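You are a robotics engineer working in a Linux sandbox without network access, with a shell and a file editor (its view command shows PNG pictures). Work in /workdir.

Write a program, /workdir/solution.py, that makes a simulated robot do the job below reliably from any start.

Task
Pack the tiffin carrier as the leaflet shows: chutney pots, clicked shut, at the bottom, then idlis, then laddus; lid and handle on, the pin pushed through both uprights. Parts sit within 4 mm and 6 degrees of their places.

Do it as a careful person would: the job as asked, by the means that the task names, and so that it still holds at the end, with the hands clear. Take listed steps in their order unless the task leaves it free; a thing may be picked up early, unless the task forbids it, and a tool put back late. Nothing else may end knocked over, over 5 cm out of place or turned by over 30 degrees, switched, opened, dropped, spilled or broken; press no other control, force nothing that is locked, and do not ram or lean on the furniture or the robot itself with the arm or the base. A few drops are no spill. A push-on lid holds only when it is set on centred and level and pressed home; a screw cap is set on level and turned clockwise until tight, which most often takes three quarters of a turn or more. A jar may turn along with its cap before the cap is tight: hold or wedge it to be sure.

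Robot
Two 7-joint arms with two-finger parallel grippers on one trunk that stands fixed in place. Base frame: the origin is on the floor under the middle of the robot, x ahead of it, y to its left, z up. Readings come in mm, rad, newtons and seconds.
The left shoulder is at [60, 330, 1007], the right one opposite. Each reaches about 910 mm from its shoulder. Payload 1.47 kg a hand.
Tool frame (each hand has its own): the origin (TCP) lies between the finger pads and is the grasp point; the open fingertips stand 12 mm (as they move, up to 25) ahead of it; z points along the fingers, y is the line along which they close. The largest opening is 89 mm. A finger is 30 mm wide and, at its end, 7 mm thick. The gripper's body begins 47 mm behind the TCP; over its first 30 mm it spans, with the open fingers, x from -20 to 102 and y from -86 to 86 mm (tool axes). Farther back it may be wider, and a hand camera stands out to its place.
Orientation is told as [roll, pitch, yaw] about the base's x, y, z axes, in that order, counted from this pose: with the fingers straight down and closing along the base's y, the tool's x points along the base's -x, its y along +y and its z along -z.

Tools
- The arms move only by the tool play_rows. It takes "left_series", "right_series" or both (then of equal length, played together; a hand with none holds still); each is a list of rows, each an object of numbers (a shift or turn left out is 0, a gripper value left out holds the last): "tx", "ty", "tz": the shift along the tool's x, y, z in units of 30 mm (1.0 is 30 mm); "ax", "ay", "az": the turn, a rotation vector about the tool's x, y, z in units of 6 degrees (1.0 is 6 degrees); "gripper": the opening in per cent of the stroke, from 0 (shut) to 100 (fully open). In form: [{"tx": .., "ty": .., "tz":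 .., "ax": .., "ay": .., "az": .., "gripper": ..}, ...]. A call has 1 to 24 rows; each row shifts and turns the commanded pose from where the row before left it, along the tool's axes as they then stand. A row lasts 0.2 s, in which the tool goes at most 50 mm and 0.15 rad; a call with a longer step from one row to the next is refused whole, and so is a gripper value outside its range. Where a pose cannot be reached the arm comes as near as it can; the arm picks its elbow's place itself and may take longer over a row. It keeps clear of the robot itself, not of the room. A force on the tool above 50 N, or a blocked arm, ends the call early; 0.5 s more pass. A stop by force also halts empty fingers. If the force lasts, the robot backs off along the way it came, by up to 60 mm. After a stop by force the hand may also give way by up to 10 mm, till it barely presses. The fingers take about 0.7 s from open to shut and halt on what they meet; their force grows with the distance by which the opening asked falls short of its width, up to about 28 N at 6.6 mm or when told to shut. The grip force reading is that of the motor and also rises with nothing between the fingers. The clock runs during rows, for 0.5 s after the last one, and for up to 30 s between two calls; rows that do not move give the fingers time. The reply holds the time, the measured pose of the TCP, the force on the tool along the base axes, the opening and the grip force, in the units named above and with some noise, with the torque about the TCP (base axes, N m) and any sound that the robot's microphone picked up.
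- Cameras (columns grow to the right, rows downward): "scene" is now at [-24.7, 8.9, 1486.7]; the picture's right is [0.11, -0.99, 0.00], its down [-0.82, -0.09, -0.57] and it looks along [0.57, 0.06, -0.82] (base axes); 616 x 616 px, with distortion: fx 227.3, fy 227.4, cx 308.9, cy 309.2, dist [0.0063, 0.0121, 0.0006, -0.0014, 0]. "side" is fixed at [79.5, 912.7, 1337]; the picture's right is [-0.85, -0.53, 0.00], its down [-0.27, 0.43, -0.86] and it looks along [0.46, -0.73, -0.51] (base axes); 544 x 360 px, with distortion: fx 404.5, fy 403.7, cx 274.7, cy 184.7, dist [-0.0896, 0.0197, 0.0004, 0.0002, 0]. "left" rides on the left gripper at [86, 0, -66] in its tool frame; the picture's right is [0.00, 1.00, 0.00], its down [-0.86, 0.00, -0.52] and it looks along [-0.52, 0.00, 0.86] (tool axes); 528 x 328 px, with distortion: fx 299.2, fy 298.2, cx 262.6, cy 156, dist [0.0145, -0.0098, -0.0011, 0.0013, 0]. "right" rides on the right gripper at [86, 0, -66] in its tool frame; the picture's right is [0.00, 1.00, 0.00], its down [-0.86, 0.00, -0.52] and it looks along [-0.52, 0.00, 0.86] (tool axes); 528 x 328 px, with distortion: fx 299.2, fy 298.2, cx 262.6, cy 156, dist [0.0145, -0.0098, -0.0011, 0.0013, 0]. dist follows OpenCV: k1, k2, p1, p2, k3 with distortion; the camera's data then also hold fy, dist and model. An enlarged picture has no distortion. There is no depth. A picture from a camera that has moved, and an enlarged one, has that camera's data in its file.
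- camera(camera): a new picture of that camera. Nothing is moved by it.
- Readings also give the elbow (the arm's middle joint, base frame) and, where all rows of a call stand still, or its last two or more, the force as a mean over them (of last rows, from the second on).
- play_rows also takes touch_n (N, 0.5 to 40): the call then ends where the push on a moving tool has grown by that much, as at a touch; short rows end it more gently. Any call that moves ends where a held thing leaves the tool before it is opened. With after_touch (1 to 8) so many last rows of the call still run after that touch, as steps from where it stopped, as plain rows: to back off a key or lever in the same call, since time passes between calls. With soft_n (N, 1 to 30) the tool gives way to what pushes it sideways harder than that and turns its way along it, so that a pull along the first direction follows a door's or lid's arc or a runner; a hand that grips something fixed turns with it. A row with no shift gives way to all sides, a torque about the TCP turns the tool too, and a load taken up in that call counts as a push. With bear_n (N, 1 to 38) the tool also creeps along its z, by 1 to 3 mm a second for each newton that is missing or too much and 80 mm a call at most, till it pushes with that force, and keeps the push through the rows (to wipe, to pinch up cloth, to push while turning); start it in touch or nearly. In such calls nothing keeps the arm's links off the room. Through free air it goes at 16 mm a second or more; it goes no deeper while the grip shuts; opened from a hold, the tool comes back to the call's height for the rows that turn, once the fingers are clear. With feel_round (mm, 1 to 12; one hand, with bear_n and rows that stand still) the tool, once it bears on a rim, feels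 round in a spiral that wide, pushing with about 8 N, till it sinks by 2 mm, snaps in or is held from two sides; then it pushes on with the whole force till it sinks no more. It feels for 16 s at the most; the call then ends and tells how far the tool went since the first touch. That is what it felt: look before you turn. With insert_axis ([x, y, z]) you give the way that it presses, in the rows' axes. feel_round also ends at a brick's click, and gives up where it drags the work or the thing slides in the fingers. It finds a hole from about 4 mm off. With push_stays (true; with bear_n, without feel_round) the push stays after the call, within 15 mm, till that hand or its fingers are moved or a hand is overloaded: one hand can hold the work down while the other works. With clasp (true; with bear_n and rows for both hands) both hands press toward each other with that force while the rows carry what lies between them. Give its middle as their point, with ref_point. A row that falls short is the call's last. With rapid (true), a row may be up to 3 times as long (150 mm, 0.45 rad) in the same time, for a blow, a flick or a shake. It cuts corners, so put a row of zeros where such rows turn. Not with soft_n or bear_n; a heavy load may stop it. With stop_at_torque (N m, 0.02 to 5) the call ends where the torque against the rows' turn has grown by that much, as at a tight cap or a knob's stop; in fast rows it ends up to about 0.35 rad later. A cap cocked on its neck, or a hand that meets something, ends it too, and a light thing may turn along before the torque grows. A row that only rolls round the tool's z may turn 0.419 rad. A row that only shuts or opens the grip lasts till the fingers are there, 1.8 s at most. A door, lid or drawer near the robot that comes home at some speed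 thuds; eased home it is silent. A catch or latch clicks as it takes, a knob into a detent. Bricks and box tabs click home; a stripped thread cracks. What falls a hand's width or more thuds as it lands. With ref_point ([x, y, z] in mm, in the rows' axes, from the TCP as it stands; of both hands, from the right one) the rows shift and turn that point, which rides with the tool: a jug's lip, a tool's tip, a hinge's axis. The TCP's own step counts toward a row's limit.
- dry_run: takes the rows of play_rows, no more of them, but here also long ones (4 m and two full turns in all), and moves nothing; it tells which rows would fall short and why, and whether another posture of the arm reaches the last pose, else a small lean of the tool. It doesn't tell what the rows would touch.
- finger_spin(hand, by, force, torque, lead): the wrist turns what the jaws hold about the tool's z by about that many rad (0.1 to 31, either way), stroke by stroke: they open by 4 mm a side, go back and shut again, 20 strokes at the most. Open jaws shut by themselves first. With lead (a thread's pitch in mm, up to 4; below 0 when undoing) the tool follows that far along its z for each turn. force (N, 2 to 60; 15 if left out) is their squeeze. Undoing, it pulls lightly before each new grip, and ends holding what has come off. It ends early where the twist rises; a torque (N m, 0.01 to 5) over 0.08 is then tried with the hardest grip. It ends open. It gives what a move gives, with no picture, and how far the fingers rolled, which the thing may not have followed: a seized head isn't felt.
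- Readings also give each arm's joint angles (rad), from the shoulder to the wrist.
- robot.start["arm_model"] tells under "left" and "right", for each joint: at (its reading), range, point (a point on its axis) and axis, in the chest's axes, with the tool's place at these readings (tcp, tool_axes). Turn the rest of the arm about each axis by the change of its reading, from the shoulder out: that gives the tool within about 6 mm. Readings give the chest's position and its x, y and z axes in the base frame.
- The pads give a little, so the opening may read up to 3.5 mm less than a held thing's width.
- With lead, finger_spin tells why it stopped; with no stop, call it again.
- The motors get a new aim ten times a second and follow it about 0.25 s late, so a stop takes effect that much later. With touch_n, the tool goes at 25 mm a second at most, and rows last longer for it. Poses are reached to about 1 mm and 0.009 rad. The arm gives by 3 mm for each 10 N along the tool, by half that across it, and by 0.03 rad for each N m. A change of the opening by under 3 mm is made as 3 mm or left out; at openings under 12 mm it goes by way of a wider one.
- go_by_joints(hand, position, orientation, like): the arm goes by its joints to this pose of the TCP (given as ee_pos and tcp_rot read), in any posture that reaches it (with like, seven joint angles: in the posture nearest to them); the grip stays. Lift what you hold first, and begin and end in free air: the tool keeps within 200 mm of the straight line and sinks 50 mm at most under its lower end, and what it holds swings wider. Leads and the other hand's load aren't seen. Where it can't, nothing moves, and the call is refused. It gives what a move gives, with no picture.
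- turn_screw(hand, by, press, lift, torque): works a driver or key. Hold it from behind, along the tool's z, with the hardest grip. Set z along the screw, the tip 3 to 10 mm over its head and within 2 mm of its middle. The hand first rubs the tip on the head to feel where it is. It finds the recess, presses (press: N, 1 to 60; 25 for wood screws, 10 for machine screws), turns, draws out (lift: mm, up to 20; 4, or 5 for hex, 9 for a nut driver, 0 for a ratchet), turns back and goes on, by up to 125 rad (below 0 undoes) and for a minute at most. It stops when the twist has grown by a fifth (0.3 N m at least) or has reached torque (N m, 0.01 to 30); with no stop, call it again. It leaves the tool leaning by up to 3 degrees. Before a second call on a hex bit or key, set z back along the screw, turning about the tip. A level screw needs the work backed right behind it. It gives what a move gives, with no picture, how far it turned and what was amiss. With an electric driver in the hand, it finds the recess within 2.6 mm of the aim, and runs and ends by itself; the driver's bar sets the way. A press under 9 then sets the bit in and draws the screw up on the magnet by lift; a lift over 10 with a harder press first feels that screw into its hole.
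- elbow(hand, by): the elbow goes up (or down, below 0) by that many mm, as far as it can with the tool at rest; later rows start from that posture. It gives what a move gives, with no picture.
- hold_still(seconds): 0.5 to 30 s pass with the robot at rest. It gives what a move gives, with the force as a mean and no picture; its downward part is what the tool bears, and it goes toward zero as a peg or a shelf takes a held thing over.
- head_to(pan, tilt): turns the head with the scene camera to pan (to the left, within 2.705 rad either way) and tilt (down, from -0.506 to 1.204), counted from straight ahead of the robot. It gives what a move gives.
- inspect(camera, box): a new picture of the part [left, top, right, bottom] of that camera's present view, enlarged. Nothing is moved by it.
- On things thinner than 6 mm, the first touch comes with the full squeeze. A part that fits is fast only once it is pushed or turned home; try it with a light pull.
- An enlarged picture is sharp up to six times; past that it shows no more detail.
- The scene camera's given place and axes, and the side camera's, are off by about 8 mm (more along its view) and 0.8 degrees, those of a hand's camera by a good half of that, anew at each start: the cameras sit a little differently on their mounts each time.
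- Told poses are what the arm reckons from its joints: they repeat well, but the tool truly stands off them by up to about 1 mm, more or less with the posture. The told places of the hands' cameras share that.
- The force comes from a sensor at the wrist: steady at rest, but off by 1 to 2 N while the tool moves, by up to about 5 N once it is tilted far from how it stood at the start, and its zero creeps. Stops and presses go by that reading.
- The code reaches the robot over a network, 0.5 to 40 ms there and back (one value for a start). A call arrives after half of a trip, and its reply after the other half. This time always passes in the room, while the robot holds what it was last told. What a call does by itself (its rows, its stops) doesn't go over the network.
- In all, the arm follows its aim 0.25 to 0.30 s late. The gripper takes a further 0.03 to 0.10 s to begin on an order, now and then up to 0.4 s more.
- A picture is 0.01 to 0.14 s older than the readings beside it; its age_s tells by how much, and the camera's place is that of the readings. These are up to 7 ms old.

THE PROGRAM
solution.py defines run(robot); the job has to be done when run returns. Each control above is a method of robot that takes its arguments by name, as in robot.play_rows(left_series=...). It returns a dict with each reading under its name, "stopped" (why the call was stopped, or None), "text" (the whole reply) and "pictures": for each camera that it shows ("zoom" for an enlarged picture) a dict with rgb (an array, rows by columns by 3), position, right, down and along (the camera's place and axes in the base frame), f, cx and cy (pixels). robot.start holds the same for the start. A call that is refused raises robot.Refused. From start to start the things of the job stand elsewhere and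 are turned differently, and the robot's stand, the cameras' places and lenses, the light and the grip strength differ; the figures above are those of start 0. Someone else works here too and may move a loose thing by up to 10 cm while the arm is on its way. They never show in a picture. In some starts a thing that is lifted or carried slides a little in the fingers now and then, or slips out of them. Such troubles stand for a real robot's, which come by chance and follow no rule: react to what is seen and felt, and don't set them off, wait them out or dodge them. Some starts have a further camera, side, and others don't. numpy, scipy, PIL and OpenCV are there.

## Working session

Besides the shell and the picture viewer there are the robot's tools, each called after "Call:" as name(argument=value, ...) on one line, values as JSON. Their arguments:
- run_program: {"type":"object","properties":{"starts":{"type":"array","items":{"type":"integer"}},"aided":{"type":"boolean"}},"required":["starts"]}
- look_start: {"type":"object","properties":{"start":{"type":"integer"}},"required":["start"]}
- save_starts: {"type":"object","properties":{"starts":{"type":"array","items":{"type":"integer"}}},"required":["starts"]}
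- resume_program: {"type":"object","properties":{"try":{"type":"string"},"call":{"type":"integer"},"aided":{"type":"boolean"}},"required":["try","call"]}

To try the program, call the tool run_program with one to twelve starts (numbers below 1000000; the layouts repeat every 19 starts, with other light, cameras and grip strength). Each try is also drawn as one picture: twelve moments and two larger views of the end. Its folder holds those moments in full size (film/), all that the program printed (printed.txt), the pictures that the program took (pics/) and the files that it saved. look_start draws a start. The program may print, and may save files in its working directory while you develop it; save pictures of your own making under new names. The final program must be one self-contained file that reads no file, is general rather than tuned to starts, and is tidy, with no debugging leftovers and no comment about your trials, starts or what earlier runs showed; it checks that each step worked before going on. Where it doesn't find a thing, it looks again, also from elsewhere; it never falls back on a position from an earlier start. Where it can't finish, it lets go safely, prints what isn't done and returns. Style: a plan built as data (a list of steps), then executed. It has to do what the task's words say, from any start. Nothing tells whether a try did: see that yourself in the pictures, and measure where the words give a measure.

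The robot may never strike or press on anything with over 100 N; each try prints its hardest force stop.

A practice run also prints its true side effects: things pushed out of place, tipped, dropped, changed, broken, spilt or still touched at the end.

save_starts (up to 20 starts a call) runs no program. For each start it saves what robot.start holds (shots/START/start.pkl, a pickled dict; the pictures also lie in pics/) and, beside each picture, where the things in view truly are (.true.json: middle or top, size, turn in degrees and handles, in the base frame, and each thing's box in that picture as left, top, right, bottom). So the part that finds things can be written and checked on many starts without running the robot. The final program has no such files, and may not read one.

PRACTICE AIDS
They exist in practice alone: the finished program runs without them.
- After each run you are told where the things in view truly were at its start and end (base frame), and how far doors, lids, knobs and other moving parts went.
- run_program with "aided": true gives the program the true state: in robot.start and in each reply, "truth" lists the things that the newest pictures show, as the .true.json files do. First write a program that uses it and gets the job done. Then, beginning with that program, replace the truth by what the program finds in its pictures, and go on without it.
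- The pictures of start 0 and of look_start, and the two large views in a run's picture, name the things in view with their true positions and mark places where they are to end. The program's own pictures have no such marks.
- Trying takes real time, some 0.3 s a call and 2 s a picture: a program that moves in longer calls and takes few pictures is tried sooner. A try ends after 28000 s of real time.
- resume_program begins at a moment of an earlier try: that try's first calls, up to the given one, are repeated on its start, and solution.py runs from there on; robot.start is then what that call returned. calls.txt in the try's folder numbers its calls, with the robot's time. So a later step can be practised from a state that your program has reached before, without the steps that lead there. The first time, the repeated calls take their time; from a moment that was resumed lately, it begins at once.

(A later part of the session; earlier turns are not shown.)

Call:
run_program(starts=[94,101,102,104,105,106,107,108,109,110,112,113], aided=true)

```text
start 94: the program ran to its end; ended at 573 s after 360 calls; force stops 0; side effects: none; picture: runs/053_start94/film.png
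truly, at the start (base frame, mm): tiffin carrier frame middle [518.0, 61.0, 830.0], turned -96.0 degrees; tiffin tin middle [571.0, 278.0, 764.0], turned -42.0 degrees; tiffin tin middle [594.0, 496.0, 764.0], turned -110.0 degrees; tiffin tin middle [373.0, 439.0, 764.0], turned 79.0 degrees; green chutney pot middle [427.0, 320.0, 755.0], turned -176.0 degrees; small idli middle [632.0, -108.0, 755.0], turned -113.0 degrees; boondi laddu middle [562.0, -85.0, 761.0], turned -113.0 degrees; green chutney pot middle [441.0, 204.0, 755.0], turned -95.0 degrees; small idli middle [602.0, -179.0, 755.0], turned -113.0 degrees; boondi laddu middle [535.0, -151.0, 761.0], turned -113.0 degrees; green chutney pot middle [402.0, 108.0, 755.0], turned -117.0 degrees; small idli middle [572.0, -250.0, 755.0], turned -113.0 degrees; boondi laddu middle [507.0, -218.0, 761.0], turned -113.0 degrees; tiffin lid middle [346.0, -31.0, 749.0], turned 91.0 degrees; tiffin handle middle [398.0, -286.0, 769.0], turned 82.0 degrees; tiffin locking pin middle [327.0, -232.0, 756.0], turned 177.0 degrees
truly, at the end (base frame, mm): tiffin carrier frame middle [518.0, 61.0, 830.0], turned -95.0 degrees; tiffin tin middle [518.0, 61.0, 768.0], turned -95.0 degrees; tiffin tin middle [594.0, 496.0, 764.0], turned -110.0 degrees; tiffin tin middle [373.0, 439.0, 764.0], turned 79.0 degrees; green chutney pot middle [505.0, 89.0, 763.0], turned 127.0 degrees; small idli middle [632.0, -108.0, 755.0], turned -113.0 degrees; boondi laddu middle [562.0, -85.0, 761.0], turned -113.0 degrees; green chutney pot middle [550.0, 341.0, 755.0], turned 33.0 degrees; small idli middle [602.0, -179.0, 755.0], turned -113.0 degrees; boondi laddu middle [535.0, -151.0, 761.0], turned -113.0 degrees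; green chutney pot middle [548.0, 57.0, 763.0], turned 141.0 degrees; small idli middle [572.0, -250.0, 755.0], turned -113.0 degrees; boondi laddu middle [507.0, -218.0, 761.0], turned -113.0 degrees; tiffin lid middle [346.0, -31.0, 749.0], turned 91.0 degrees; tiffin handle middle [398.0, -286.0, 769.0], turned 82.0 degrees; tiffin locking pin middle [327.0, -232.0, 756.0], turned 177.0 degrees
pack pot 2: the left hand was stopped on its way: stopped in row 6 (left hand): the held thing left the tool; the commanded pose is now the measured one
pack pot 3: the pot is not where it was
pack pot 3: no pot was found
pack pot 3: no pot was found
pack pot 3: no pot was found
pack pot 3: no pot was found
pack pot 3: no pot was found
pack pot 3: no hand can bring the pot to its place
pack pot 3: no hand can bring the pot to its place
Not done: pack pot 3; click on cap 1; click on cap 2; click on cap 3; stand the carrier within reach of the tray; put tin 2 in the frame; pack idli 1; pack idli 2; pack idli 3; put tin 3 in the frame; pack laddu 1; pack laddu 2; pack laddu 3; put the lid on; put the handle on; push the pin through; clear the hands

start 101: the program ran to its end; ended at 1013 s after 637 calls; force stops 0; side effects: none; picture: runs/053_start101/film.png
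truly, at the start (base frame, mm): tiffin carrier frame middle [562.0, 43.0, 830.0], turned 87.0 degrees; tiffin tin middle [580.0, 225.0, 764.0], turned -26.0 degrees; tiffin tin middle [645.0, 413.0, 764.0], turned -57.0 degrees; tiffin tin middle [440.0, 415.0, 764.0], turned 103.0 degrees; green chutney pot middle [458.0, 102.0, 755.0], turned -1.0 degrees; small idli middle [577.0, -94.0, 755.0], turned -93.0 degrees; boondi laddu middle [504.0, -95.0, 761.0], turned -93.0 degrees; green chutney pot middle [363.0, 143.0, 755.0], turned -2.0 degrees; small idli middle [573.0, -170.0, 755.0], turned -93.0 degrees; boondi laddu middle [500.0, -167.0, 761.0], turned -93.0 degrees; green chutney pot middle [459.0, 38.0, 755.0], turned -84.0 degrees; small idli middle [569.0, -247.0, 755.0], turned -93.0 degrees; boondi laddu middle [496.0, -239.0, 761.0], turned -93.0 degrees; tiffin lid middle [368.0, -86.0, 749.0], turned 87.0 degrees; tiffin handle middle [693.0, -311.0, 769.0], turned -90.0 degrees; tiffin locking pin middle [375.0, -281.0, 756.0], turned -160.0 degrees
truly, at the end (base frame, mm): tiffin carrier frame middle [562.0, 43.0, 830.0], turned 87.0 degrees; tiffin tin middle [562.0, 43.0, 768.0], turned -94.0 degrees; tiffin tin middle [563.0, 43.0, 812.0], turned 87.0 degrees; tiffin tin middle [562.0, 43.0, 856.0], turned -92.0 degrees; green chutney pot middle [549.0, 70.0, 763.0], turned -33.0 degrees; small idli middle [591.0, 41.0, 803.0], turned 105.0 degrees; boondi laddu middle [587.0, 42.0, 854.0], turned 141.0 degrees; green chutney pot middle [546.0, 18.0, 763.0], turned 87.0 degrees; small idli middle [549.0, 70.0, 803.0], turned 45.0 degrees; boondi laddu middle [551.0, 65.0, 854.0], turned -156.0 degrees; green chutney pot middle [593.0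, 42.0, 763.0], turned -128.0 degrees; small idli middle [547.0, 19.0, 803.0], turned -51.0 degrees; boondi laddu middle [549.0, 23.0, 854.0], turned -51.0 degrees; tiffin lid middle [562.0, 43.0, 884.0], turned -112.0 degrees; tiffin handle middle [562.0, 43.0, 923.0], turned 87.0 degrees; tiffin locking pin middle [562.0, 35.0, 901.0], turned 177.0 degrees
pack idli 2: the idli slipped from the fingers
put the handle on: the right hand was stopped on its way: stopped in row 6 (right hand): the held thing left the tool; the commanded pose is now the measured one
The carrier is packed.

start 102: the program ran to its end; ended at 921 s after 595 calls; force stops 0; side effects: none; picture: runs/053_start102/film.png
truly, at the start (base frame, mm): tiffin carrier frame middle [619.0, 103.0, 830.0], turned 140.0 degrees; tiffin tin middle [580.0, 296.0, 764.0], turned 133.0 degrees; tiffin tin middle [634.0, 500.0, 764.0], turned -60.0 degrees; tiffin tin middle [358.0, 444.0, 764.0], turned 83.0 degrees; green chutney pot middle [413.0, 298.0, 755.0], turned -133.0 degrees; small idli middle [619.0, -72.0, 755.0], turned -87.0 degrees; boondi laddu middle [546.0, -81.0, 761.0], turned -87.0 degrees; green chutney pot middle [396.0, 225.0, 755.0], turned -81.0 degrees; small idli middle [622.0, -149.0, 755.0], turned -87.0 degrees; boondi laddu middle [550.0, -153.0, 761.0], turned -87.0 degrees; green chutney pot middle [470.0, 142.0, 755.0], turned 0.0 degrees; small idli middle [626.0, -226.0, 755.0], turned -87.0 degrees; boondi laddu middle [553.0, -225.0, 761.0], turned -87.0 degrees; tiffin lid middle [395.0, -34.0, 749.0], turned -155.0 degrees; tiffin handle middle [426.0, -238.0, 769.0], turned 64.0 degrees; tiffin locking pin middle [334.0, -223.0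, 756.0], turned -179.0 degrees
truly, at the end (base frame, mm): tiffin carrier frame middle [548.0, 54.0, 830.0], turned 92.0 degrees; tiffin tin middle [548.0, 53.0, 768.0], turned 92.0 degrees; tiffin tin middle [548.0, 55.0, 856.0], turned -87.0 degrees; tiffin tin middle [549.0, 54.0, 812.0], turned 92.0 degrees; green chutney pot middle [535.0, 27.0, 763.0], turned -59.0 degrees; small idli middle [578.0, 55.0, 803.0], turned -106.0 degrees; boondi laddu middle [573.0, 56.0, 854.0], turned 146.0 degrees; green chutney pot middle [532.0, 78.0, 763.0], turned -97.0 degrees; small idli middle [534.0, 78.0, 803.0], turned -166.0 degrees; boondi laddu middle [535.0, 75.0, 854.0], turned -151.0 degrees; green chutney pot middle [578.0, 55.0, 763.0], turned -92.0 degrees; small idli middle [535.0, 28.0, 803.0], turned -46.0 degrees; boondi laddu middle [536.0, 34.0, 854.0], turned -46.0 degrees; tiffin lid middle [549.0, 55.0, 884.0], turned -123.0 degrees; tiffin handle middle [548.0, 55.0, 923.0], turned -88.0 degrees; tiffin locking pin middle [549.0, 47.0, 901.0], turned -178.0 degrees
The carrier is packed.

start 104: the program ran to its end; ended at 1097 s after 698 calls; force stops 0; side effects: none; picture: runs/053_start104/film.png
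truly, at the start (base frame, mm): tiffin carrier frame middle [702.0, 71.0, 830.0], turned 145.0 degrees; tiffin tin middle [776.0, 262.0, 764.0], turned 26.0 degrees; tiffin tin middle [677.0, 455.0, 764.0], turned -18.0 degrees; tiffin tin middle [490.0, 483.0, 764.0], turned -35.0 degrees; green chutney pot middle [628.0, 235.0, 755.0], turned -39.0 degrees; small idli middle [750.0, -91.0, 755.0], turned -99.0 degrees; boondi laddu middle [677.0, -85.0, 761.0], turned -99.0 degrees; green chutney pot middle [555.0, 158.0, 755.0], turned -94.0 degrees; small idli middle [738.0, -167.0, 755.0], turned -99.0 degrees; boondi laddu middle [666.0, -156.0, 761.0], turned -99.0 degrees; green chutney pot middle [525.0, 54.0, 755.0], turned -114.0 degrees; small idli middle [726.0, -243.0, 755.0], turned -99.0 degrees; boondi laddu middle [655.0, -227.0, 761.0], turned -99.0 degrees; tiffin lid middle [521.0, -53.0, 749.0], turned -87.0 degrees; tiffin handle middle [555.0, -278.0, 769.0], turned 103.0 degrees; tiffin locking pin middle [474.0, -225.0, 756.0], turned 177.0 degrees
truly, at the end (base frame, mm): tiffin carrier frame middle [494.0, 143.0, 830.0], turned 91.0 degrees; tiffin tin middle [495.0, 143.0, 768.0], turned 91.0 degrees; tiffin tin middle [495.0, 143.0, 856.0], turned 90.0 degrees; tiffin tin middle [495.0, 143.0, 812.0], turned -89.0 degrees; green chutney pot middle [480.0, 117.0, 763.0], turned 0.0 degrees; small idli middle [525.0, 143.0, 803.0], turned -108.0 degrees; boondi laddu middle [519.0, 144.0, 854.0], turned -180.0 degrees; green chutney pot middle [481.0, 168.0, 763.0], turned -159.0 degrees; small idli middle [480.0, 168.0, 803.0], turned 48.0 degrees; boondi laddu middle [483.0, 164.0, 854.0], turned 85.0 degrees; green chutney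 pot middle [526.0, 143.0, 763.0], turned -106.0 degrees; small idli middle [481.0, 118.0, 803.0], turned 169.0 degrees; boondi laddu middle [483.0, 122.0, 854.0], turned -12.0 degrees; tiffin lid middle [495.0, 143.0, 884.0], turned 93.0 degrees; tiffin handle middle [494.0, 143.0, 923.0], turned -89.0 degrees; tiffin locking pin middle [494.0, 134.0, 901.0], turned -179.0 degrees
stand the frame within reach: the carrier is not where it was
stand the frame within reach: the carrier is not where it was
stand the frame within reach: the carrier is not where it was
pack pot 1: the pot slid in the fingers
click on cap 3: the cap slipped from the fingers
The carrier is packed.

start 105: the program ran to its end; ended at 920 s after 600 calls; force stops 0; side effects: none; picture: runs/053_start105/film.png
truly, at the start (base frame, mm): tiffin carrier frame middle [687.0, 104.0, 830.0], turned 72.0 degrees; tiffin tin middle [665.0, 265.0, 764.0], turned 174.0 degrees; tiffin tin middle [679.0, 433.0, 764.0], turned -24.0 degrees; tiffin tin middle [478.0, 418.0, 764.0], turned 89.0 degrees; green chutney pot middle [535.0, 266.0, 755.0], turned 14.0 degrees; small idli middle [726.0, -93.0, 755.0], turned -81.0 degrees; boondi laddu middle [655.0, -109.0, 761.0], turned -81.0 degrees; green chutney pot middle [529.0, 188.0, 755.0], turned -85.0 degrees; small idli middle [739.0, -169.0, 755.0], turned -81.0 degrees; boondi laddu middle [667.0, -180.0, 761.0], turned -81.0 degrees; green chutney pot middle [519.0, 76.0, 755.0], turned -16.0 degrees; small idli middle [751.0, -244.0, 755.0], turned -81.0 degrees; boondi laddu middle [678.0, -251.0, 761.0], turned -81.0 degrees; tiffin lid middle [485.0, -50.0, 749.0], turned -90.0 degrees; tiffin handle middle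 [549.0, -198.0, 769.0], turned -73.0 degrees; tiffin locking pin middle [426.0, -251.0, 756.0], turned 178.0 degrees
truly, at the end (base frame, mm): tiffin carrier frame middle [513.0, 101.0, 830.0], turned 90.0 degrees; tiffin tin middle [514.0, 100.0, 768.0], turned 90.0 degrees; tiffin tin middle [513.0, 102.0, 856.0], turned -90.0 degrees; tiffin tin middle [513.0, 101.0, 812.0], turned 90.0 degrees; green chutney pot middle [500.0, 75.0, 763.0], turned 76.0 degrees; small idli middle [543.0, 101.0, 803.0], turned -108.0 degrees; boondi laddu middle [538.0, 102.0, 854.0], turned -109.0 degrees; green chutney pot middle [499.0, 126.0, 763.0], turned -122.0 degrees; small idli middle [498.0, 128.0, 803.0], turned 48.0 degrees; boondi laddu middle [501.0, 122.0, 854.0], turned 120.0 degrees; green chutney pot middle [544.0, 100.0, 763.0], turned 50.0 degrees; small idli middle [499.0, 77.0, 803.0], turned -156.0 degrees; boondi laddu middle [501.0, 81.0, 854.0], turned -120.0 degrees; tiffin lid middle [512.0, 102.0, 884.0], turned 90.0 degrees; tiffin handle middle [513.0, 102.0, 923.0], turned 89.0 degrees; tiffin locking pin middle [513.0, 94.0, 901.0], turned 179.0 degrees
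The carrier is packed.

start 106: the program ran to its end; ended at 980 s after 635 calls; force stops 0; side effects: none; picture: runs/053_start106/film.png
truly, at the start (base frame, mm): tiffin carrier frame middle [739.0, 13.0, 830.0], turned 96.0 degrees; tiffin tin middle [698.0, 204.0, 764.0], turned -87.0 degrees; tiffin tin middle [716.0, 405.0, 764.0], turned -168.0 degrees; tiffin tin middle [524.0, 457.0, 764.0], turned -148.0 degrees; green chutney pot middle [569.0, 96.0, 755.0], turned 11.0 degrees; small idli middle [743.0, -164.0, 755.0], turned -105.0 degrees; boondi laddu middle [671.0, -150.0, 761.0], turned -105.0 degrees; green chutney pot middle [528.0, 169.0, 755.0], turned -105.0 degrees; small idli middle [724.0, -238.0, 755.0], turned -105.0 degrees; boondi laddu middle [653.0, -219.0, 761.0], turned -105.0 degrees; green chutney pot middle [500.0, 32.0, 755.0], turned -178.0 degrees; small idli middle [704.0, -313.0, 755.0], turned -105.0 degrees; boondi laddu middle [635.0, -289.0, 761.0], turned -105.0 degrees; tiffin lid middle [465.0, -98.0, 749.0], turned -14.0 degrees; tiffin handle middle [521.0, -308.0, 769.0], turned -56.0 degrees; tiffin locking pin middle [402.0, -286.0, 756.0], turned 179.0 degrees
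truly, at the end (base frame, mm): tiffin carrier frame middle [601.0, -5.0, 830.0], turned 89.0 degrees; tiffin tin middle [602.0, -5.0, 768.0], turned -91.0 degrees; tiffin tin middle [602.0, -4.0, 812.0], turned 89.0 degrees; tiffin tin middle [601.0, -5.0, 856.0], turned 88.0 degrees; green chutney pot middle [631.0, -6.0, 763.0], turned 97.0 degrees; small idli middle [631.0, -4.0, 803.0], turned -109.0 degrees; boondi laddu middle [625.0, -6.0, 854.0], turned -73.0 degrees; green chutney pot middle [587.0, -31.0, 763.0], turned -30.0 degrees; small idli middle [587.0, 22.0, 803.0], turned 47.0 degrees; boondi laddu middle [589.0, 17.0, 854.0], turned -133.0 degrees; green chutney pot middle [589.0, 21.0, 763.0], turned 149.0 degrees; small idli middle [587.0, -29.0, 803.0], turned -157.0 degrees; boondi laddu middle [589.0, -26.0, 854.0], turned -13.0 degrees; tiffin lid middle [601.0, -5.0, 884.0], turned 166.0 degrees; tiffin handle middle [602.0, -5.0, 923.0], turned 89.0 degrees; tiffin locking pin middle [601.0, -14.0, 901.0], turned 179.0 degrees
The carrier is packed.

start 107: the program ran to its end; ended at 902 s after 595 calls; force stops 0; side effects: none; picture: runs/053_start107/film.png
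truly, at the start (base frame, mm): tiffin carrier frame middle [630.0, 70.0, 830.0], turned -146.0 degrees; tiffin tin middle [567.0, 285.0, 764.0], turned -113.0 degrees; tiffin tin middle [584.0, 496.0, 764.0], turned 80.0 degrees; tiffin tin middle [394.0, 473.0, 764.0], turned -120.0 degrees; green chutney pot middle [351.0, 296.0, 755.0], turned 29.0 degrees; small idli middle [595.0, -68.0, 755.0], turned -90.0 degrees; boondi laddu middle [522.0, -73.0, 761.0], turned -90.0 degrees; green chutney pot middle [448.0, 187.0, 755.0], turned -177.0 degrees; small idli middle [595.0, -145.0, 755.0], turned -90.0 degrees; boondi laddu middle [522.0, -145.0, 761.0], turned -90.0 degrees; green chutney pot middle [385.0, 104.0, 755.0], turned -89.0 degrees; small idli middle [595.0, -222.0, 755.0], turned -90.0 degrees; boondi laddu middle [522.0, -217.0, 761.0], turned -90.0 degrees; tiffin lid middle [347.0, -30.0, 749.0], turned -9.0 degrees; tiffin handle middle [509.0, -365.0, 769.0], turned -45.0 degrees; tiffin locking pin middle [334.0, -216.0, 756.0], turned -154.0 degrees
truly, at the end (base frame, mm): tiffin carrier frame middle [542.0, 65.0, 830.0], turned -89.0 degrees; tiffin tin middle [543.0, 64.0, 768.0], turned -88.0 degrees; tiffin tin middle [542.0, 65.0, 812.0], turned 91.0 degrees; tiffin tin middle [543.0, 65.0, 856.0], turned -88.0 degrees; green chutney pot middle [529.0, 37.0, 763.0], turned 90.0 degrees; small idli middle [572.0, 65.0, 803.0], turned 109.0 degrees; boondi laddu middle [568.0, 66.0, 854.0], turned 146.0 degrees; green chutney pot middle [572.0, 65.0, 763.0], turned -27.0 degrees; small idli middle [527.0, 91.0, 803.0], turned -167.0 degrees; boondi laddu middle [530.0, 85.0, 854.0], turned -152.0 degrees; green chutney pot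 middle [527.0, 88.0, 763.0], turned -117.0 degrees; small idli middle [528.0, 40.0, 803.0], turned -47.0 degrees; boondi laddu middle [531.0, 44.0, 854.0], turned -48.0 degrees; tiffin lid middle [543.0, 65.0, 884.0], turned 37.0 degrees; tiffin handle middle [542.0, 66.0, 923.0], turned 90.0 degrees; tiffin locking pin middle [543.0, 59.0, 901.0], turned -180.0 degrees
The carrier is packed.

start 108: the program ran to its end; ended at 1020 s after 659 calls; force stops 0; side effects: none; picture: runs/053_start108/film.png
truly, at the start (base frame, mm): tiffin carrier frame middle [707.0, 139.0, 830.0], turned -126.0 degrees; tiffin tin middle [706.0, 323.0, 764.0], turned 85.0 degrees; tiffin tin middle [781.0, 550.0, 764.0], turned 24.0 degrees; tiffin tin middle [560.0, 529.0, 764.0], turned 9.0 degrees; green chutney pot middle [568.0, 280.0, 755.0], turned -150.0 degrees; small idli middle [725.0, -12.0, 755.0], turned -86.0 degrees; boondi laddu middle [653.0, -22.0, 761.0], turned -86.0 degrees; green chutney pot middle [559.0, 198.0, 755.0], turned 10.0 degrees; small idli middle [731.0, -89.0, 755.0], turned -86.0 degrees; boondi laddu middle [658.0, -94.0, 761.0], turned -86.0 degrees; green chutney pot middle [566.0, 127.0, 755.0], turned 162.0 degrees; small idli middle [737.0, -165.0, 755.0], turned -86.0 degrees; boondi laddu middle [664.0, -166.0, 761.0], turned -86.0 degrees; tiffin lid middle [504.0, 11.0, 749.0], turned -80.0 degrees; tiffin handle middle [642.0, -297.0, 769.0], turned 167.0 degrees; tiffin locking pin middle [489.0, -159.0, 756.0], turned 155.0 degrees
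truly, at the end (base frame, mm): tiffin carrier frame middle [482.0, 148.0, 830.0], turned -90.0 degrees; tiffin tin middle [482.0, 150.0, 768.0], turned 89.0 degrees; tiffin tin middle [482.0, 147.0, 856.0], turned -91.0 degrees; tiffin tin middle [482.0, 148.0, 812.0], turned -89.0 degrees; green chutney pot middle [467.0, 124.0, 763.0], turned -81.0 degrees; small idli middle [467.0, 174.0, 803.0], turned 12.0 degrees; boondi laddu middle [507.0, 148.0, 854.0], turned 144.0 degrees; green chutney pot middle [468.0, 176.0, 763.0], turned -102.0 degrees; small idli middle [512.0, 148.0, 803.0], turned -108.0 degrees; boondi laddu middle [470.0, 169.0, 854.0], turned 84.0 degrees; green chutney pot middle [512.0, 149.0, 763.0], turned -158.0 degrees; small idli middle [468.0, 123.0, 803.0], turned 96.0 degrees; boondi laddu middle [470.0, 127.0, 854.0], turned -156.0 degrees; tiffin lid middle [482.0, 148.0, 884.0], turned -50.0 degrees; tiffin handle middle [483.0, 149.0, 923.0], turned -90.0 degrees; tiffin locking pin middle [482.0, 141.0, 901.0], turned -180.0 degrees
pack pot 2: the fingers did not close on the pot
put tin 3 in the frame: the left hand was stopped on its way: stopped in row 10 (left hand): the held thing left the tool; the commanded pose is now the measured one
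The carrier is packed.

start 109: the program ran to its end; ended at 951 s after 610 calls; force stops 0; side effects: none; picture: runs/053_start109/film.png
truly, at the start (base frame, mm): tiffin carrier frame middle [576.0, 129.0, 830.0], turned -75.0 degrees; tiffin tin middle [578.0, 343.0, 764.0], turned -99.0 degrees; tiffin tin middle [555.0, 596.0, 764.0], turned 164.0 degrees; tiffin tin middle [371.0, 509.0, 764.0], turned 28.0 degrees; green chutney pot middle [460.0, 331.0, 755.0], turned -88.0 degrees; small idli middle [609.0, -51.0, 755.0], turned -103.0 degrees; boondi laddu middle [537.0, -40.0, 761.0], turned -103.0 degrees; green chutney pot middle [422.0, 248.0, 755.0], turned -173.0 degrees; small idli middle [592.0, -126.0, 755.0], turned -103.0 degrees; boondi laddu middle [521.0, -110.0, 761.0], turned -103.0 degrees; green chutney pot middle [434.0, 144.0, 755.0], turned 99.0 degrees; small idli middle [575.0, -201.0, 755.0], turned -103.0 degrees; boondi laddu middle [505.0, -180.0, 761.0], turned -103.0 degrees; tiffin lid middle [372.0, -3.0, 749.0], turned -92.0 degrees; tiffin handle middle [533.0, -312.0, 769.0], turned 154.0 degrees; tiffin locking pin middle [341.0, -201.0, 756.0], turned -164.0 degrees
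truly, at the end (base frame, mm): tiffin carrier frame middle [533.0, 94.0, 830.0], turned -90.0 degrees; tiffin tin middle [535.0, 93.0, 768.0], turned -90.0 degrees; tiffin tin middle [533.0, 94.0, 856.0], turned 89.0 degrees; tiffin tin middle [534.0, 94.0, 812.0], turned -91.0 degrees; green chutney pot middle [519.0, 119.0, 763.0], turned 150.0 degrees; small idli middle [563.0, 94.0, 803.0], turned -108.0 degrees; boondi laddu middle [558.0, 95.0, 854.0], turned 36.0 degrees; green chutney pot middle [520.0, 67.0, 763.0], turned -50.0 degrees; small idli middle [519.0, 120.0, 803.0], turned 48.0 degrees; boondi laddu middle [521.0, 115.0, 854.0], turned -168.0 degrees; green chutney pot middle [565.0, 94.0, 763.0], turned 171.0 degrees; small idli middle [519.0, 68.0, 803.0], turned 168.0 degrees; boondi laddu middle [521.0, 73.0, 854.0], turned -48.0 degrees; tiffin lid middle [533.0, 93.0, 884.0], turned 73.0 degrees; tiffin handle middle [533.0, 95.0, 923.0], turned -90.0 degrees; tiffin locking pin middle [534.0, 85.0, 901.0], turned 180.0 degrees
pack pot 2: the pot is not where it was
The carrier is packed.

start 110: the program ran to its end; ended at 923 s after 611 calls; force stops 0; side effects: none; picture: runs/053_start110/film.png
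truly, at the start (base frame, mm): tiffin carrier frame middle [614.0, -26.0, 830.0], turned 3.0 degrees; tiffin tin middle [583.0, 146.0, 764.0], turned -7.0 degrees; tiffin tin middle [666.0, 336.0, 764.0], turned -120.0 degrees; tiffin tin middle [331.0, 359.0, 764.0], turned -99.0 degrees; green chutney pot middle [444.0, 152.0, 755.0], turned 97.0 degrees; small idli middle [587.0, -161.0, 755.0], turned -95.0 degrees; boondi laddu middle [514.0, -160.0, 761.0], turned -95.0 degrees; green chutney pot middle [353.0, 81.0, 755.0], turned -100.0 degrees; small idli middle [581.0, -238.0, 755.0], turned -95.0 degrees; boondi laddu middle [508.0, -232.0, 761.0], turned -95.0 degrees; green chutney pot middle [446.0, -18.0, 755.0], turned -158.0 degrees; small idli middle [574.0, -315.0, 755.0], turned -95.0 degrees; boondi laddu middle [502.0, -304.0, 761.0], turned -95.0 degrees; tiffin lid middle [376.0, -138.0, 749.0], turned -80.0 degrees; tiffin handle middle [449.0, -468.0, 769.0], turned 167.0 degrees; tiffin locking pin middle [411.0, -326.0, 756.0], turned 160.0 degrees
truly, at the end (base frame, mm): tiffin carrier frame middle [585.0, -5.0, 830.0], turned 87.0 degrees; tiffin tin middle [586.0, -6.0, 768.0], turned 87.0 degrees; tiffin tin middle [586.0, -6.0, 812.0], turned -92.0 degrees; tiffin tin middle [586.0, -6.0, 856.0], turned 87.0 degrees; green chutney pot middle [573.0, 19.0, 763.0], turned 54.0 degrees; small idli middle [616.0, -7.0, 803.0], turned -75.0 degrees; boondi laddu middle [611.0, -7.0, 854.0], turned -75.0 degrees; green chutney pot middle [570.0, -31.0, 763.0], turned -8.0 degrees; small idli middle [572.0, 20.0, 803.0], turned -171.0 degrees; boondi laddu middle [575.0, 16.0, 854.0], turned -156.0 degrees; green chutney pot middle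 [616.0, -7.0, 763.0], turned 39.0 degrees; small idli middle [571.0, -29.0, 803.0], turned -51.0 degrees; boondi laddu middle [573.0, -25.0, 854.0], turned -15.0 degrees; tiffin lid middle [586.0, -5.0, 884.0], turned -57.0 degrees; tiffin handle middle [586.0, -5.0, 923.0], turned -93.0 degrees; tiffin locking pin middle [585.0, -13.0, 901.0], turned 177.0 degrees
The carrier is packed.

start 112: the program ran to its end; ended at 909 s after 588 calls; force stops 0; side effects: none; picture: runs/053_start112/film.png
truly, at the start (base frame, mm): tiffin carrier frame middle [584.0, 36.0, 830.0], turned -158.0 degrees; tiffin tin middle [621.0, 204.0, 764.0], turned -1.0 degrees; tiffin tin middle [682.0, 435.0, 764.0], turned -11.0 degrees; tiffin tin middle [396.0, 383.0, 764.0], turned -29.0 degrees; green chutney pot middle [424.0, 234.0, 755.0], turned -145.0 degrees; small idli middle [601.0, -129.0, 755.0], turned -66.0 degrees; boondi laddu middle [536.0, -163.0, 761.0], turned -66.0 degrees; green chutney pot middle [365.0, 121.0, 755.0], turned -75.0 degrees; small idli middle [632.0, -199.0, 755.0], turned -66.0 degrees; boondi laddu middle [565.0, -229.0, 761.0], turned -66.0 degrees; green chutney pot middle [380.0, 45.0, 755.0], turned -84.0 degrees; small idli middle [662.0, -270.0, 755.0], turned -66.0 degrees; boondi laddu middle [594.0, -295.0, 761.0], turned -66.0 degrees; tiffin lid middle [362.0, -75.0, 749.0], turned -100.0 degrees; tiffin handle middle [282.0, -265.0, 769.0], turned 85.0 degrees; tiffin locking pin middle [419.0, -316.0, 756.0], turned 165.0 degrees
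truly, at the end (base frame, mm): tiffin carrier frame middle [587.0, 35.0, 830.0], turned -91.0 degrees; tiffin tin middle [588.0, 33.0, 768.0], turned -91.0 degrees; tiffin tin middle [588.0, 35.0, 856.0], turned -91.0 degrees; tiffin tin middle [587.0, 35.0, 812.0], turned 90.0 degrees; green chutney pot middle [573.0, 8.0, 763.0], turned -65.0 degrees; small idli middle [617.0, 35.0, 803.0], turned -73.0 degrees; boondi laddu middle [611.0, 35.0, 854.0], turned -73.0 degrees; green chutney pot middle [573.0, 58.0, 763.0], turned -99.0 degrees; small idli middle [573.0, 60.0, 803.0], turned -169.0 degrees; boondi laddu middle [576.0, 56.0, 854.0], turned -133.0 degrees; green chutney pot middle [618.0, 33.0, 763.0], turned -170.0 degrees; small idli middle [572.0, 10.0, 803.0], turned 95.0 degrees; boondi laddu middle [576.0, 15.0, 854.0], turned -13.0 degrees; tiffin lid middle [587.0, 34.0, 884.0], turned -70.0 degrees; tiffin handle middle [587.0, 35.0, 923.0], turned -91.0 degrees; tiffin locking pin middle [588.0, 27.0, 901.0], turned 179.0 degrees
The carrier is packed.

start 113: the program ran to its end; ended at 8 s after 12 calls; force stops 0; side effects: none; picture: runs/053_start113/film.png
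truly, at the start (base frame, mm): tiffin carrier frame middle [518.0, 61.0, 830.0], turned -96.0 degrees; tiffin tin middle [571.0, 278.0, 764.0], turned -42.0 degrees; tiffin tin middle [594.0, 496.0, 764.0], turned -110.0 degrees; tiffin tin middle [373.0, 439.0, 764.0], turned 79.0 degrees; green chutney pot middle [427.0, 321.0, 755.0], turned -176.0 degrees; small idli middle [632.0, -108.0, 755.0], turned -113.0 degrees; boondi laddu middle [562.0, -85.0, 761.0], turned -113.0 degrees; green chutney pot middle [441.0, 204.0, 755.0], turned -95.0 degrees; small idli middle [602.0, -179.0, 755.0], turned -113.0 degrees; boondi laddu middle [535.0, -151.0, 761.0], turned -113.0 degrees; green chutney pot middle [402.0, 108.0, 755.0], turned -117.0 degrees; small idli middle [572.0, -250.0, 755.0], turned -113.0 degrees; boondi laddu middle [507.0, -217.0, 761.0], turned -113.0 degrees; tiffin lid middle [346.0, -31.0, 749.0], turned 91.0 degrees; tiffin handle middle [398.0, -286.0, 769.0], turned 82.0 degrees; tiffin locking pin middle [328.0, -232.0, 756.0], turned 177.0 degrees
truly, at the end (base frame, mm): tiffin carrier frame middle [518.0, 61.0, 830.0], turned -96.0 degrees; tiffin tin middle [571.0, 278.0, 764.0], turned -42.0 degrees; tiffin tin middle [594.0, 496.0, 764.0], turned -110.0 degrees; tiffin tin middle [373.0, 439.0, 764.0], turned 79.0 degrees; green chutney pot middle [427.0, 321.0, 755.0], turned -176.0 degrees; small idli middle [632.0, -108.0, 755.0], turned -113.0 degrees; boondi laddu middle [562.0, -85.0, 761.0], turned -113.0 degrees; green chutney pot middle [441.0, 204.0, 755.0], turned -95.0 degrees; small idli middle [602.0, -179.0, 755.0], turned -113.0 degrees; boondi laddu middle [535.0, -151.0, 761.0], turned -113.0 degrees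; green chutney pot middle [402.0, 108.0, 755.0], turned -117.0 degrees; small idli middle [572.0, -250.0, 755.0], turned -113.0 degrees; boondi laddu middle [507.0, -217.0, 761.0], turned -113.0 degrees; tiffin lid middle [346.0, -31.0, 749.0], turned 91.0 degrees; tiffin handle middle [398.0, -286.0, 769.0], turned 82.0 degrees; tiffin locking pin middle [328.0, -232.0, 756.0], turned 177.0 degrees
look at the table: play_rows was refused: row 1 steps farther than a row can; nothing moved
look at the table: play_rows was refused: row 1 steps farther than a row can; nothing moved
look at the table: play_rows was refused: row 1 steps farther than a row can; nothing moved
look at the table: play_rows was refused: row 1 steps farther than a row can; nothing moved
look at the table: play_rows was refused: row 1 steps farther than a row can; nothing moved
look at the table: play_rows was refused: row 1 steps farther than a row can; nothing moved
look at the table: play_rows was refused: row 1 steps farther than a row can; nothing moved
look at the table: play_rows was refused: row 1 steps farther than a row can; nothing moved
Not done: look at the table; stand the frame within reach; put tin 1 in the frame; pack pot 1; pack pot 2; pack pot 3; click on cap 1; click on cap 2; click on cap 3; stand the carrier within reach of the tray; put tin 2 in the frame; pack idli 1; pack idli 2; pack idli 3; put tin 3 in the frame; pack laddu 1; pack laddu 2; pack laddu 3; put the lid on; put the handle on; push the pin through; clear the hands
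```

```bash
cd /workdir; head -20 runs/053_start113/log.txt | cut -c1-220; cat runs/053_start113/calls.txt | head -8 | cut -c1-400; sed -n 95,397p src/a_base.py
```

```text
===== 0 look at the table try 0 call 0 t 0 cpu 1
1 play r 19  t 4.4 [ 379.7 -340.2 1200.4] [-120.1    0.1    0.1] F [0.1 0.1 0.1] w 88.8 0.1 E-13,-352,1294 
2 play l 1  t 5.7 [ 419.8  193.6 1036.8] [ 0.  -0.1  0. ] F [ 0.  -0.1 -0.2] w 88.8 0.1 E73,444,1282 
3 go_b l 0 {'hand': 'left', 'position': [419.8, 193.6, 1036.8], 'orientation': [0.0, -0.002, 0.0], 'like': [0.2417237020001748, -0.32110107748293454, 0.10439477147137068, 2.1650594734683226, 0.03366052510233719, 1.294416
!!! TROUBLE play_rows was refused: row 1 steps farther than a row can; nothing moved
===== 0 look at the table try 1 call 4 t 8.2 cpu 2
!!! TROUBLE play_rows was refused: row 1 steps farther than a row can; nothing moved
===== 0 look at the table try 2 call 5 t 8.2 cpu 2
!!! TROUBLE play_rows was refused: row 1 steps farther than a row can; nothing moved
===== 0 look at the table try 3 call 6 t 8.2 cpu 2
!!! TROUBLE play_rows was refused: row 1 steps farther than a row can; nothing moved
===== 0 look at the table try 4 call 7 t 8.2 cpu 2
!!! TROUBLE play_rows was refused: row 1 steps farther than a row can; nothing moved
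===== 0 look at the table try 5 call 8 t 8.2 cpu 2
!!! TROUBLE play_rows was refused: row 1 steps farther than a row can; nothing moved
===== 0 look at the table try 6 call 9 t 8.2 cpu 2
!!! TROUBLE play_rows was refused: row 1 steps farther than a row can; nothing moved
===== 0 look at the table try 7 call 10 t 8.2 cpu 2
!!! TROUBLE play_rows was refused: row 1 steps farther than a row can; nothing moved
!!! TROUBLE play_rows was refused: row 1 steps farther than a row can; nothing moved
1 4.4 s play_rows
2 5.7 s play_rows
3 8.2 s go_by_joints
    def tilt(self):
        return np.degrees(np.arccos(min(1.0, abs(self.R[2, 2]))))


def standing(place, yaw=0.0):
    """Pose of a thing that stands upright."""
    return Pose(place, turned(yaw))


def tool_pose(place, yaw, lean=0.0, roll=0.0):
    """Fingers down and turned by yaw; a positive lean lifts the hand camera."""
    return Pose(place, turned(yaw, lean, roll) @ FINGERS_DOWN)


def tool_angles(pose):
    """Yaw, lean and roll of a tool pose."""
    return Rotation.from_matrix(pose.R @ FINGERS_DOWN).as_euler("xyz", degrees=True)[::-1]


# ---------------------------------------------------------------- the hand and the arm

STROKE = 88.9
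GAZE = np.array([-0.517, 0.0, 0.856]) / np.hypot(0.517, 0.856)
LENS = Pose([86.25, 0.0, -65.5], np.column_stack([[0, 1, 0], np.cross(GAZE, [0, 1, 0]), GAZE]))   # in the tool frame
UPPER_ARM, FOREARM, FOREARM_CRANK = 297.7, 351.2, 12.75
WRIST_BACK, WRIST_SIDE, WRIST_BULGE = 247.0, 76.0, 115.0
ELBOW_OUT, ELBOW_IN = 75.0, 180.0              # how far it may stand outward of the shoulder, and how near the trunk's axis
ELBOW_BULGES = ((0.0, 125.0), (100.0, 62.0))   # balls along the elbow's axis that have to clear the wall: offset, radius
LIFT = 55.0                                    # every grasp is entered and left by this much of straight way


def tip_ahead(opening):
    """How far the fingertips stand ahead of the TCP; the fingers swing on 55 mm links."""
    return np.sqrt(55.0 ** 2 - (opening / 2 - 9.0) ** 2) - 30.0


def viewpoint(target, distance, yaw, lean):
    """The tool pose whose camera looks at target from that distance."""
    pose = tool_pose(target, yaw, lean)
    return pose.shifted(-pose.R @ LENS([0, 0, distance]))


def per_cent(opening):
    return float(np.clip(100.0 * opening / STROKE, 0, 100))


def gently(rows):
    """The shares of a way at which its rows end, with shorter rows at the start and at the end."""
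    count = max(1, int(np.ceil(rows)))
    steps = np.ones(count) if count < 2 else np.array([0.4, 0.8] + [1.0] * (count - 2) + [0.8, 0.4])
    return np.cumsum(steps) / steps.sum()


class Arm:
    """One arm: what it can reach, and its moves."""

    def __init__(self, robot, readings, side):
        self.robot, self.readings, self.side = robot, readings, side
        model = robot.start["arm_model"][side]
        chest = Pose(readings["chest position"], np.array(readings["chest axes"]).T)
        self.joints = list(zip(model["at"], chest(model["point"]), unit(np.array(model["axis"]) @ chest.R.T)))
        self.tool, self.limits = chest * Pose(model["tcp"], np.array(model["tool_axes"]).T), np.array(model["range"])
        self.shoulder = chest(model["point"][1])
        self.sense = np.sign(model["axis"][6][2])
        self.aim = self.pose
        self.snapped = False                   # a snap has been heard since this was last reset
        self.ledge = np.array([-np.inf, 0.0])  # y and z of the top edge of the wall on the right, once it has been seen

    def reading(self, name):
        return np.array(self.readings[f"{self.side}_{name}"], float)

    @property
    def pose(self):
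        roll, pitch, yaw = np.degrees(self.reading("tcp_rot"))
        return tool_pose(self.reading("ee_pos"), yaw, pitch, roll)

    @property
    def width(self):
        return float(self.reading("width"))

    @property
    def squeeze(self):
        return float(self.reading("gripper_force"))

    def twist(self, pose):
        """The tool's yaw counted from the middle of the last joint's range."""
        return wrap(tool_angles(pose)[0] - bearing(pose.p - self.shoulder) - 180.0)

    def slack(self, pose):
        """How easily the arm reaches a pose with its elbow up: below 0 it does not."""
        z = pose.R[:, 2]
        hub = pose.p - WRIST_BACK * z - self.shoulder
        out = unit(hub * [1, 1, 0])
        ahead = unit(out - (out @ z) * z)
        wrist = hub - WRIST_SIDE * ahead
        span = np.linalg.norm(wrist)
        stretch = UPPER_ARM + FOREARM - span - 8.0
        fold = span - 175.0
        if min(stretch, fold) < 0:
            return min(stretch, fold)
        corner = np.arccos((span ** 2 + FOREARM ** 2 - UPPER_ARM ** 2) / (2 * span * FOREARM))
        slope = np.arcsin(wrist[2] / span) - corner - np.radians(FOREARM_CRANK)
        forearm = np.cos(slope) * out + np.sin(slope) * UP
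        bend = np.degrees(np.arctan2(forearm @ ahead, forearm @ z))
        skew = np.degrees(np.arctan2(forearm @ np.cross(z, ahead), abs(forearm @ ahead) + 0.2))
        last = np.degrees(np.arctan2(pose.R[:, 0] @ np.cross(z, ahead), pose.R[:, 0] @ ahead))
        return min(stretch, fold, 2 * (bend - 8.0), 2 * (45.0 - abs(skew)),
                   2 * (158.0 - abs(last) - 0.5 * abs(skew)))

    def within_reach(self, pose):
        """The pose, drawn toward the shoulder as far as the arm's length demands."""
        inward = unit((self.shoulder - pose.p) * [1, 1, 0])
        drawn = (pose.shifted(by * inward) for by in range(0, 120, 3))
        return next((nearer for nearer in drawn if self.slack(nearer) > 2.0), pose)

    def swung(self, pose, axis, angle):
        """The pose, turned about an axis through the shoulder."""
        turn = Rotation.from_rotvec(angle * axis, degrees=True).as_matrix()
        return Pose(self.shoulder, turn) * pose.shifted(-self.shoulder)

    def between(self, start, goal, speed, twist):
        """Rows along the straight way, gentle at both ends, that turn the last joint by that twist."""
        first, last = tool_angles(start), tool_angles(goal)
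        swing = wrap(bearing(goal.p - self.shoulder) - bearing(start.p - self.shoulder))
        change = np.array([twist + swing, last[1] - first[1], last[2] - first[2]])
        rows = max(np.linalg.norm(goal.p - start.p) / (0.2 * speed), np.linalg.norm(change) / min(7.5, speed / 18.0))
        return [tool_pose(start.p + s * (goal.p - start.p), *(first + s * change)) for s in gently(rows)]

    def route(self, *goals, speed=200.0):
        """Rows that lead from goal to goal in straight lines."""
        joint = self.sense * np.degrees(self.reading("joint angles")[6])
        rows, twist = [self.aim], joint + wrap(self.twist(self.aim) - joint)
        for goal in goals:
            change = self.twist(goal) - twist
            change = wrap(change) if abs(wrap(change)) < 15.0 else change
            rows += self.between(rows[-1], goal, speed, change)
            twist += change
        return rows[1:]

    def reachable_route(self, *goals):
        """Rows that lead from goal to goal, drawn toward the shoulder where the arm is too short for the straight way."""
        stops = [goal for before, goal in zip([self.aim, *goals], goals)
                 if np.linalg.norm(goal.p - before.p) > 1.0 or goal.angle_to(before) > 1.0]
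        return [self.within_reach(row) for row in self.route(*stops)[:-1]] + [goals[-1]] * bool(stops)

    def call(self, control, **arguments):
        try:
            reply = getattr(self.robot, control)(**arguments)
        except self.robot.Refused as refusal:
            raise Trouble(f"{control} was refused: {refusal}") from refusal
        self.readings.update(reply)
        self.snapped |= "snap" in reply["text"]
        return reply

    def play(self, rows, **options):
        return self.call("play_rows", **{f"{self.side}_series": rows}, **options)

    def follow(self, poses, opening=None, **options):
        """Goes through the poses, one a row. Returns why it stopped early, or None."""
        while poses:
            batch, rows = poses[:24], []
            for before, after in zip([self.aim] + batch, batch):
                step = before.inverse() * after
                turn = Rotation.from_matrix(step.R).as_rotvec(degrees=True)
                values = map(float, [*(step.p / 30.0), *(turn / 6.0)])
                rows.append(dict(zip(("tx", "ty", "tz", "ax", "ay", "az"), values)))
            if opening is not None:
                rows[0]["gripper"], opening = per_cent(opening), None
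            stopped = self.play(rows, **options)["stopped"]
            goal, now = batch[-1], self.pose
            off, askew = np.linalg.norm(now.p - goal.p), now.angle_to(goal)
            self.aim = now if stopped or off > 2.0 or askew > 1.0 else goal.toward(now, 0.3)
            if stopped and "left the tool" in stopped and self.squeeze > 0.7 and self.width > 2.0:
                poses = poses[1 + int(np.argmin([np.linalg.norm(p.p - now.p) + 5 * p.angle_to(now) for p in batch])):]
            elif stopped or off > 8.0 or askew > 3.0:
                return stopped or "the arm fell short"
            else:
                poses = poses[24:]
        return None

    def drive(self, poses, opening=None):
        """A move that is expected to meet nothing."""
        stopped = self.follow(poses, opening)
        if stopped:
            raise Trouble(f"the {self.side} hand was stopped on its way: {stopped}")

    def go(self, *goals, speed=200.0, opening=None):
        self.drive(self.route(*goals, speed=speed), opening)

    def roam(self, *goals, opening=None):
        """Goes from goal to goal through free air, minding its reach and its elbow."""
        self.tuck(*goals, goals[-1].raised(-LIFT))
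        self.drive(self.reachable_route(*goals) or [goals[-1]] * (opening is not None), opening)

    def settle(self, goal):
        """Goes to a pose nearby, as exactly as the arm can."""
        for _ in range(2):
            if np.linalg.norm(self.aim.p - goal.p) > 0.6 or self.aim.angle_to(goal) > 0.3:
                self.go(goal, speed=60.0)

    def feel(self, goal, force=4.0, beyond=0.0, via=()):
        """Goes to a pose, and that far beyond it, till it touches. Returns how far short of it it stayed."""
        stretch = goal.p - [self.aim, *via][-1].p
        way = unit(stretch)
        near = goal.shifted(-way * min(5.0, 0.8 * np.linalg.norm(stretch)))
        last = [near.shifted(s * (goal.p + beyond * way - near.p)) for s in np.linspace(0, 1, 4 + int(beyond / 1.5))[1:]]
        stopped = self.follow(self.route(*via, near, speed=60.0) + last, touch_n=force)
        if stopped and "as much as was asked" not in stopped:
            raise Trouble(f"the {self.side} hand was stopped: {stopped}")
        return float((goal.p - self.pose.p) @ way)

    def strain(self, by, rows=2):
        """Shifts the commanded pose of a tool that bears on something."""
        step = self.aim.R.T @ by / (30.0 * rows)
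        self.play([dict(zip(("tx", "ty", "tz"), map(float, step)))] * rows + [{}] * 2)

    def press(self, limit):
        """Bears straight down till something snaps, with about that force at most."""
        start, free = self.pose.p[2], self.reading("force")
        downward = 0.5 * unit((self.shoulder - self.pose.p) * [1, 1, 0]) - UP      # a pushing arm spreads outward
        strained, force = np.zeros(3), np.zeros(3)
        while not self.snapped and force[2] < limit and start - self.pose.p[2] < 4.5 and strained[2] > -35.0:
            step = (5.0 if force[2] < 9.0 else 2.0) * downward + 0.5 * force * [1, 1, 0]
            self.strain(step)
            strained, force = strained + step, self.reading("force") - free
        self.strain(-strained - max(start - self.pose.p[2] - 1.0, 0.0) * UP, 5)
        self.aim = self.pose

    def swing_up(self, height):
        """Lifts the whole arm about its shoulder, and a little outward, till the tool is that high."""
        rows = [self.aim]
        while rows[-1].p[2] < height:
            across = unit(np.cross(rows[-1].p - self.shoulder, UP))
            outward = np.sign(self.shoulder[1]) * (len(rows) < 5) * UP
            rows.append(self.swung(rows[-1], across + outward, 1.5))
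        self.drive(rows[1:])

    def chain(self, angles):
        """At these joint angles: the elbow's place, the tool's pose, and how each joint moves the tool (m, rad)."""
        link, lines = Pose([0, 0, 0]), []
        for angle, (at, point, axis) in zip(angles, self.joints):
            lines.append((link(point), link.R @ axis))
            turn = Rotation.from_rotvec(axis * (angle - at)).as_matrix()
            link = link * Pose(point - turn @ point, turn)
        (points, axes), tool = np.moveaxis(lines, 1, 0), link * self.tool
        return points[3], tool, np.vstack([np.cross(axes, tool.p - points).T / 1000.0, axes.T])

    def solved(self, angles, pose):
        """The joint angles nearest to these that put the tool at a pose nearby, as the arm itself picks them."""
        for _ in range(2):
            _, tool, rates = self.chain(angles)
            miss = [*((pose.p - tool.p) / 1000.0), *Rotation.from_matrix(pose.R @ tool.R.T).as_rotvec()]
            angles = angles + np.clip(np.linalg.pinv(rates) @ miss, -0.3, 0.3)
        return angles

    def elbow_room(self, angles, rows):
        """The least room (mm) left to the elbow and the joints while the tool goes through the rows."""
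        room = np.inf
        for row in rows:
            angles = self.solved(angles, row)
            elbow, _, rates = self.chain(angles)
            outward, to_wall = np.sign(self.shoulder[1]) * (elbow[1] - self.shoulder[1]), -np.sign(rates[4, 3]) * rates[3:, 3]
            room = min(room, ELBOW_OUT - outward, apart(elbow, [0, 0]) - ELBOW_IN, 100.0 * (1.3 - abs(angles[2])),
                       300.0 * np.min([angles - self.limits[:, 0], self.limits[:, 1] - angles]) - 10.0,
                       *(np.linalg.norm(np.maximum((elbow + offset * to_wall)[1:] - self.ledge, 0)) - radius
                         for offset, radius in ELBOW_BULGES))
        return room

    def swivels(self):
        """Joint angles that leave the tool where it is, with the elbow swung further and further either way."""
        start = self.reading("joint angles")
        _, tool, rates = self.chain(start)
        for sense in (-1, 1):
            angles, idle = start, sense * np.linalg.svd(rates)[2][-1]
            for _ in range(14):
                angles = self.solved(angles + 0.12 * idle, tool)
                onward = np.linalg.svd(self.chain(angles)[2])[2][-1]
                idle = np.sign(onward @ idle) * onward
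                yield angles

    def tuck(self, *goals):
        """Swings the elbow beforehand where it would run out of room on the way to these goals."""
        rows = [self.aim, *self.reachable_route(*goals)]
        room = self.elbow_room(self.reading("joint angles"), rows)
        if room > 0 or max(self.elbow_room(angles, rows) for angles in self.swivels()) < room + 10.0:
            return
        self.go(self.within_reach(self.aim.raised(25.0)))
        rows = [self.aim, *self.reachable_route(*goals)]
        best = max(self.swivels(), key=lambda angles: self.elbow_room(angles, rows))
        with contextlib.suppress(Trouble):
            self.call("go_by_joints", hand=self.side, position=self.reading("ee_pos").tolist(),
                      orientation=self.reading("tcp_rot").tolist(), like=best.tolist())
        self.aim = self.pose

    def grip(self, opening, wait=0):
        self.play([{"gripper": per_cent(opening)}] + [{}] * wait)

    def rest(self):
        """Lets the arm come to rest. Returns the mean force on the tool."""
        self.call("hold_still", seconds=0.5)
        return self.reading("force")
```

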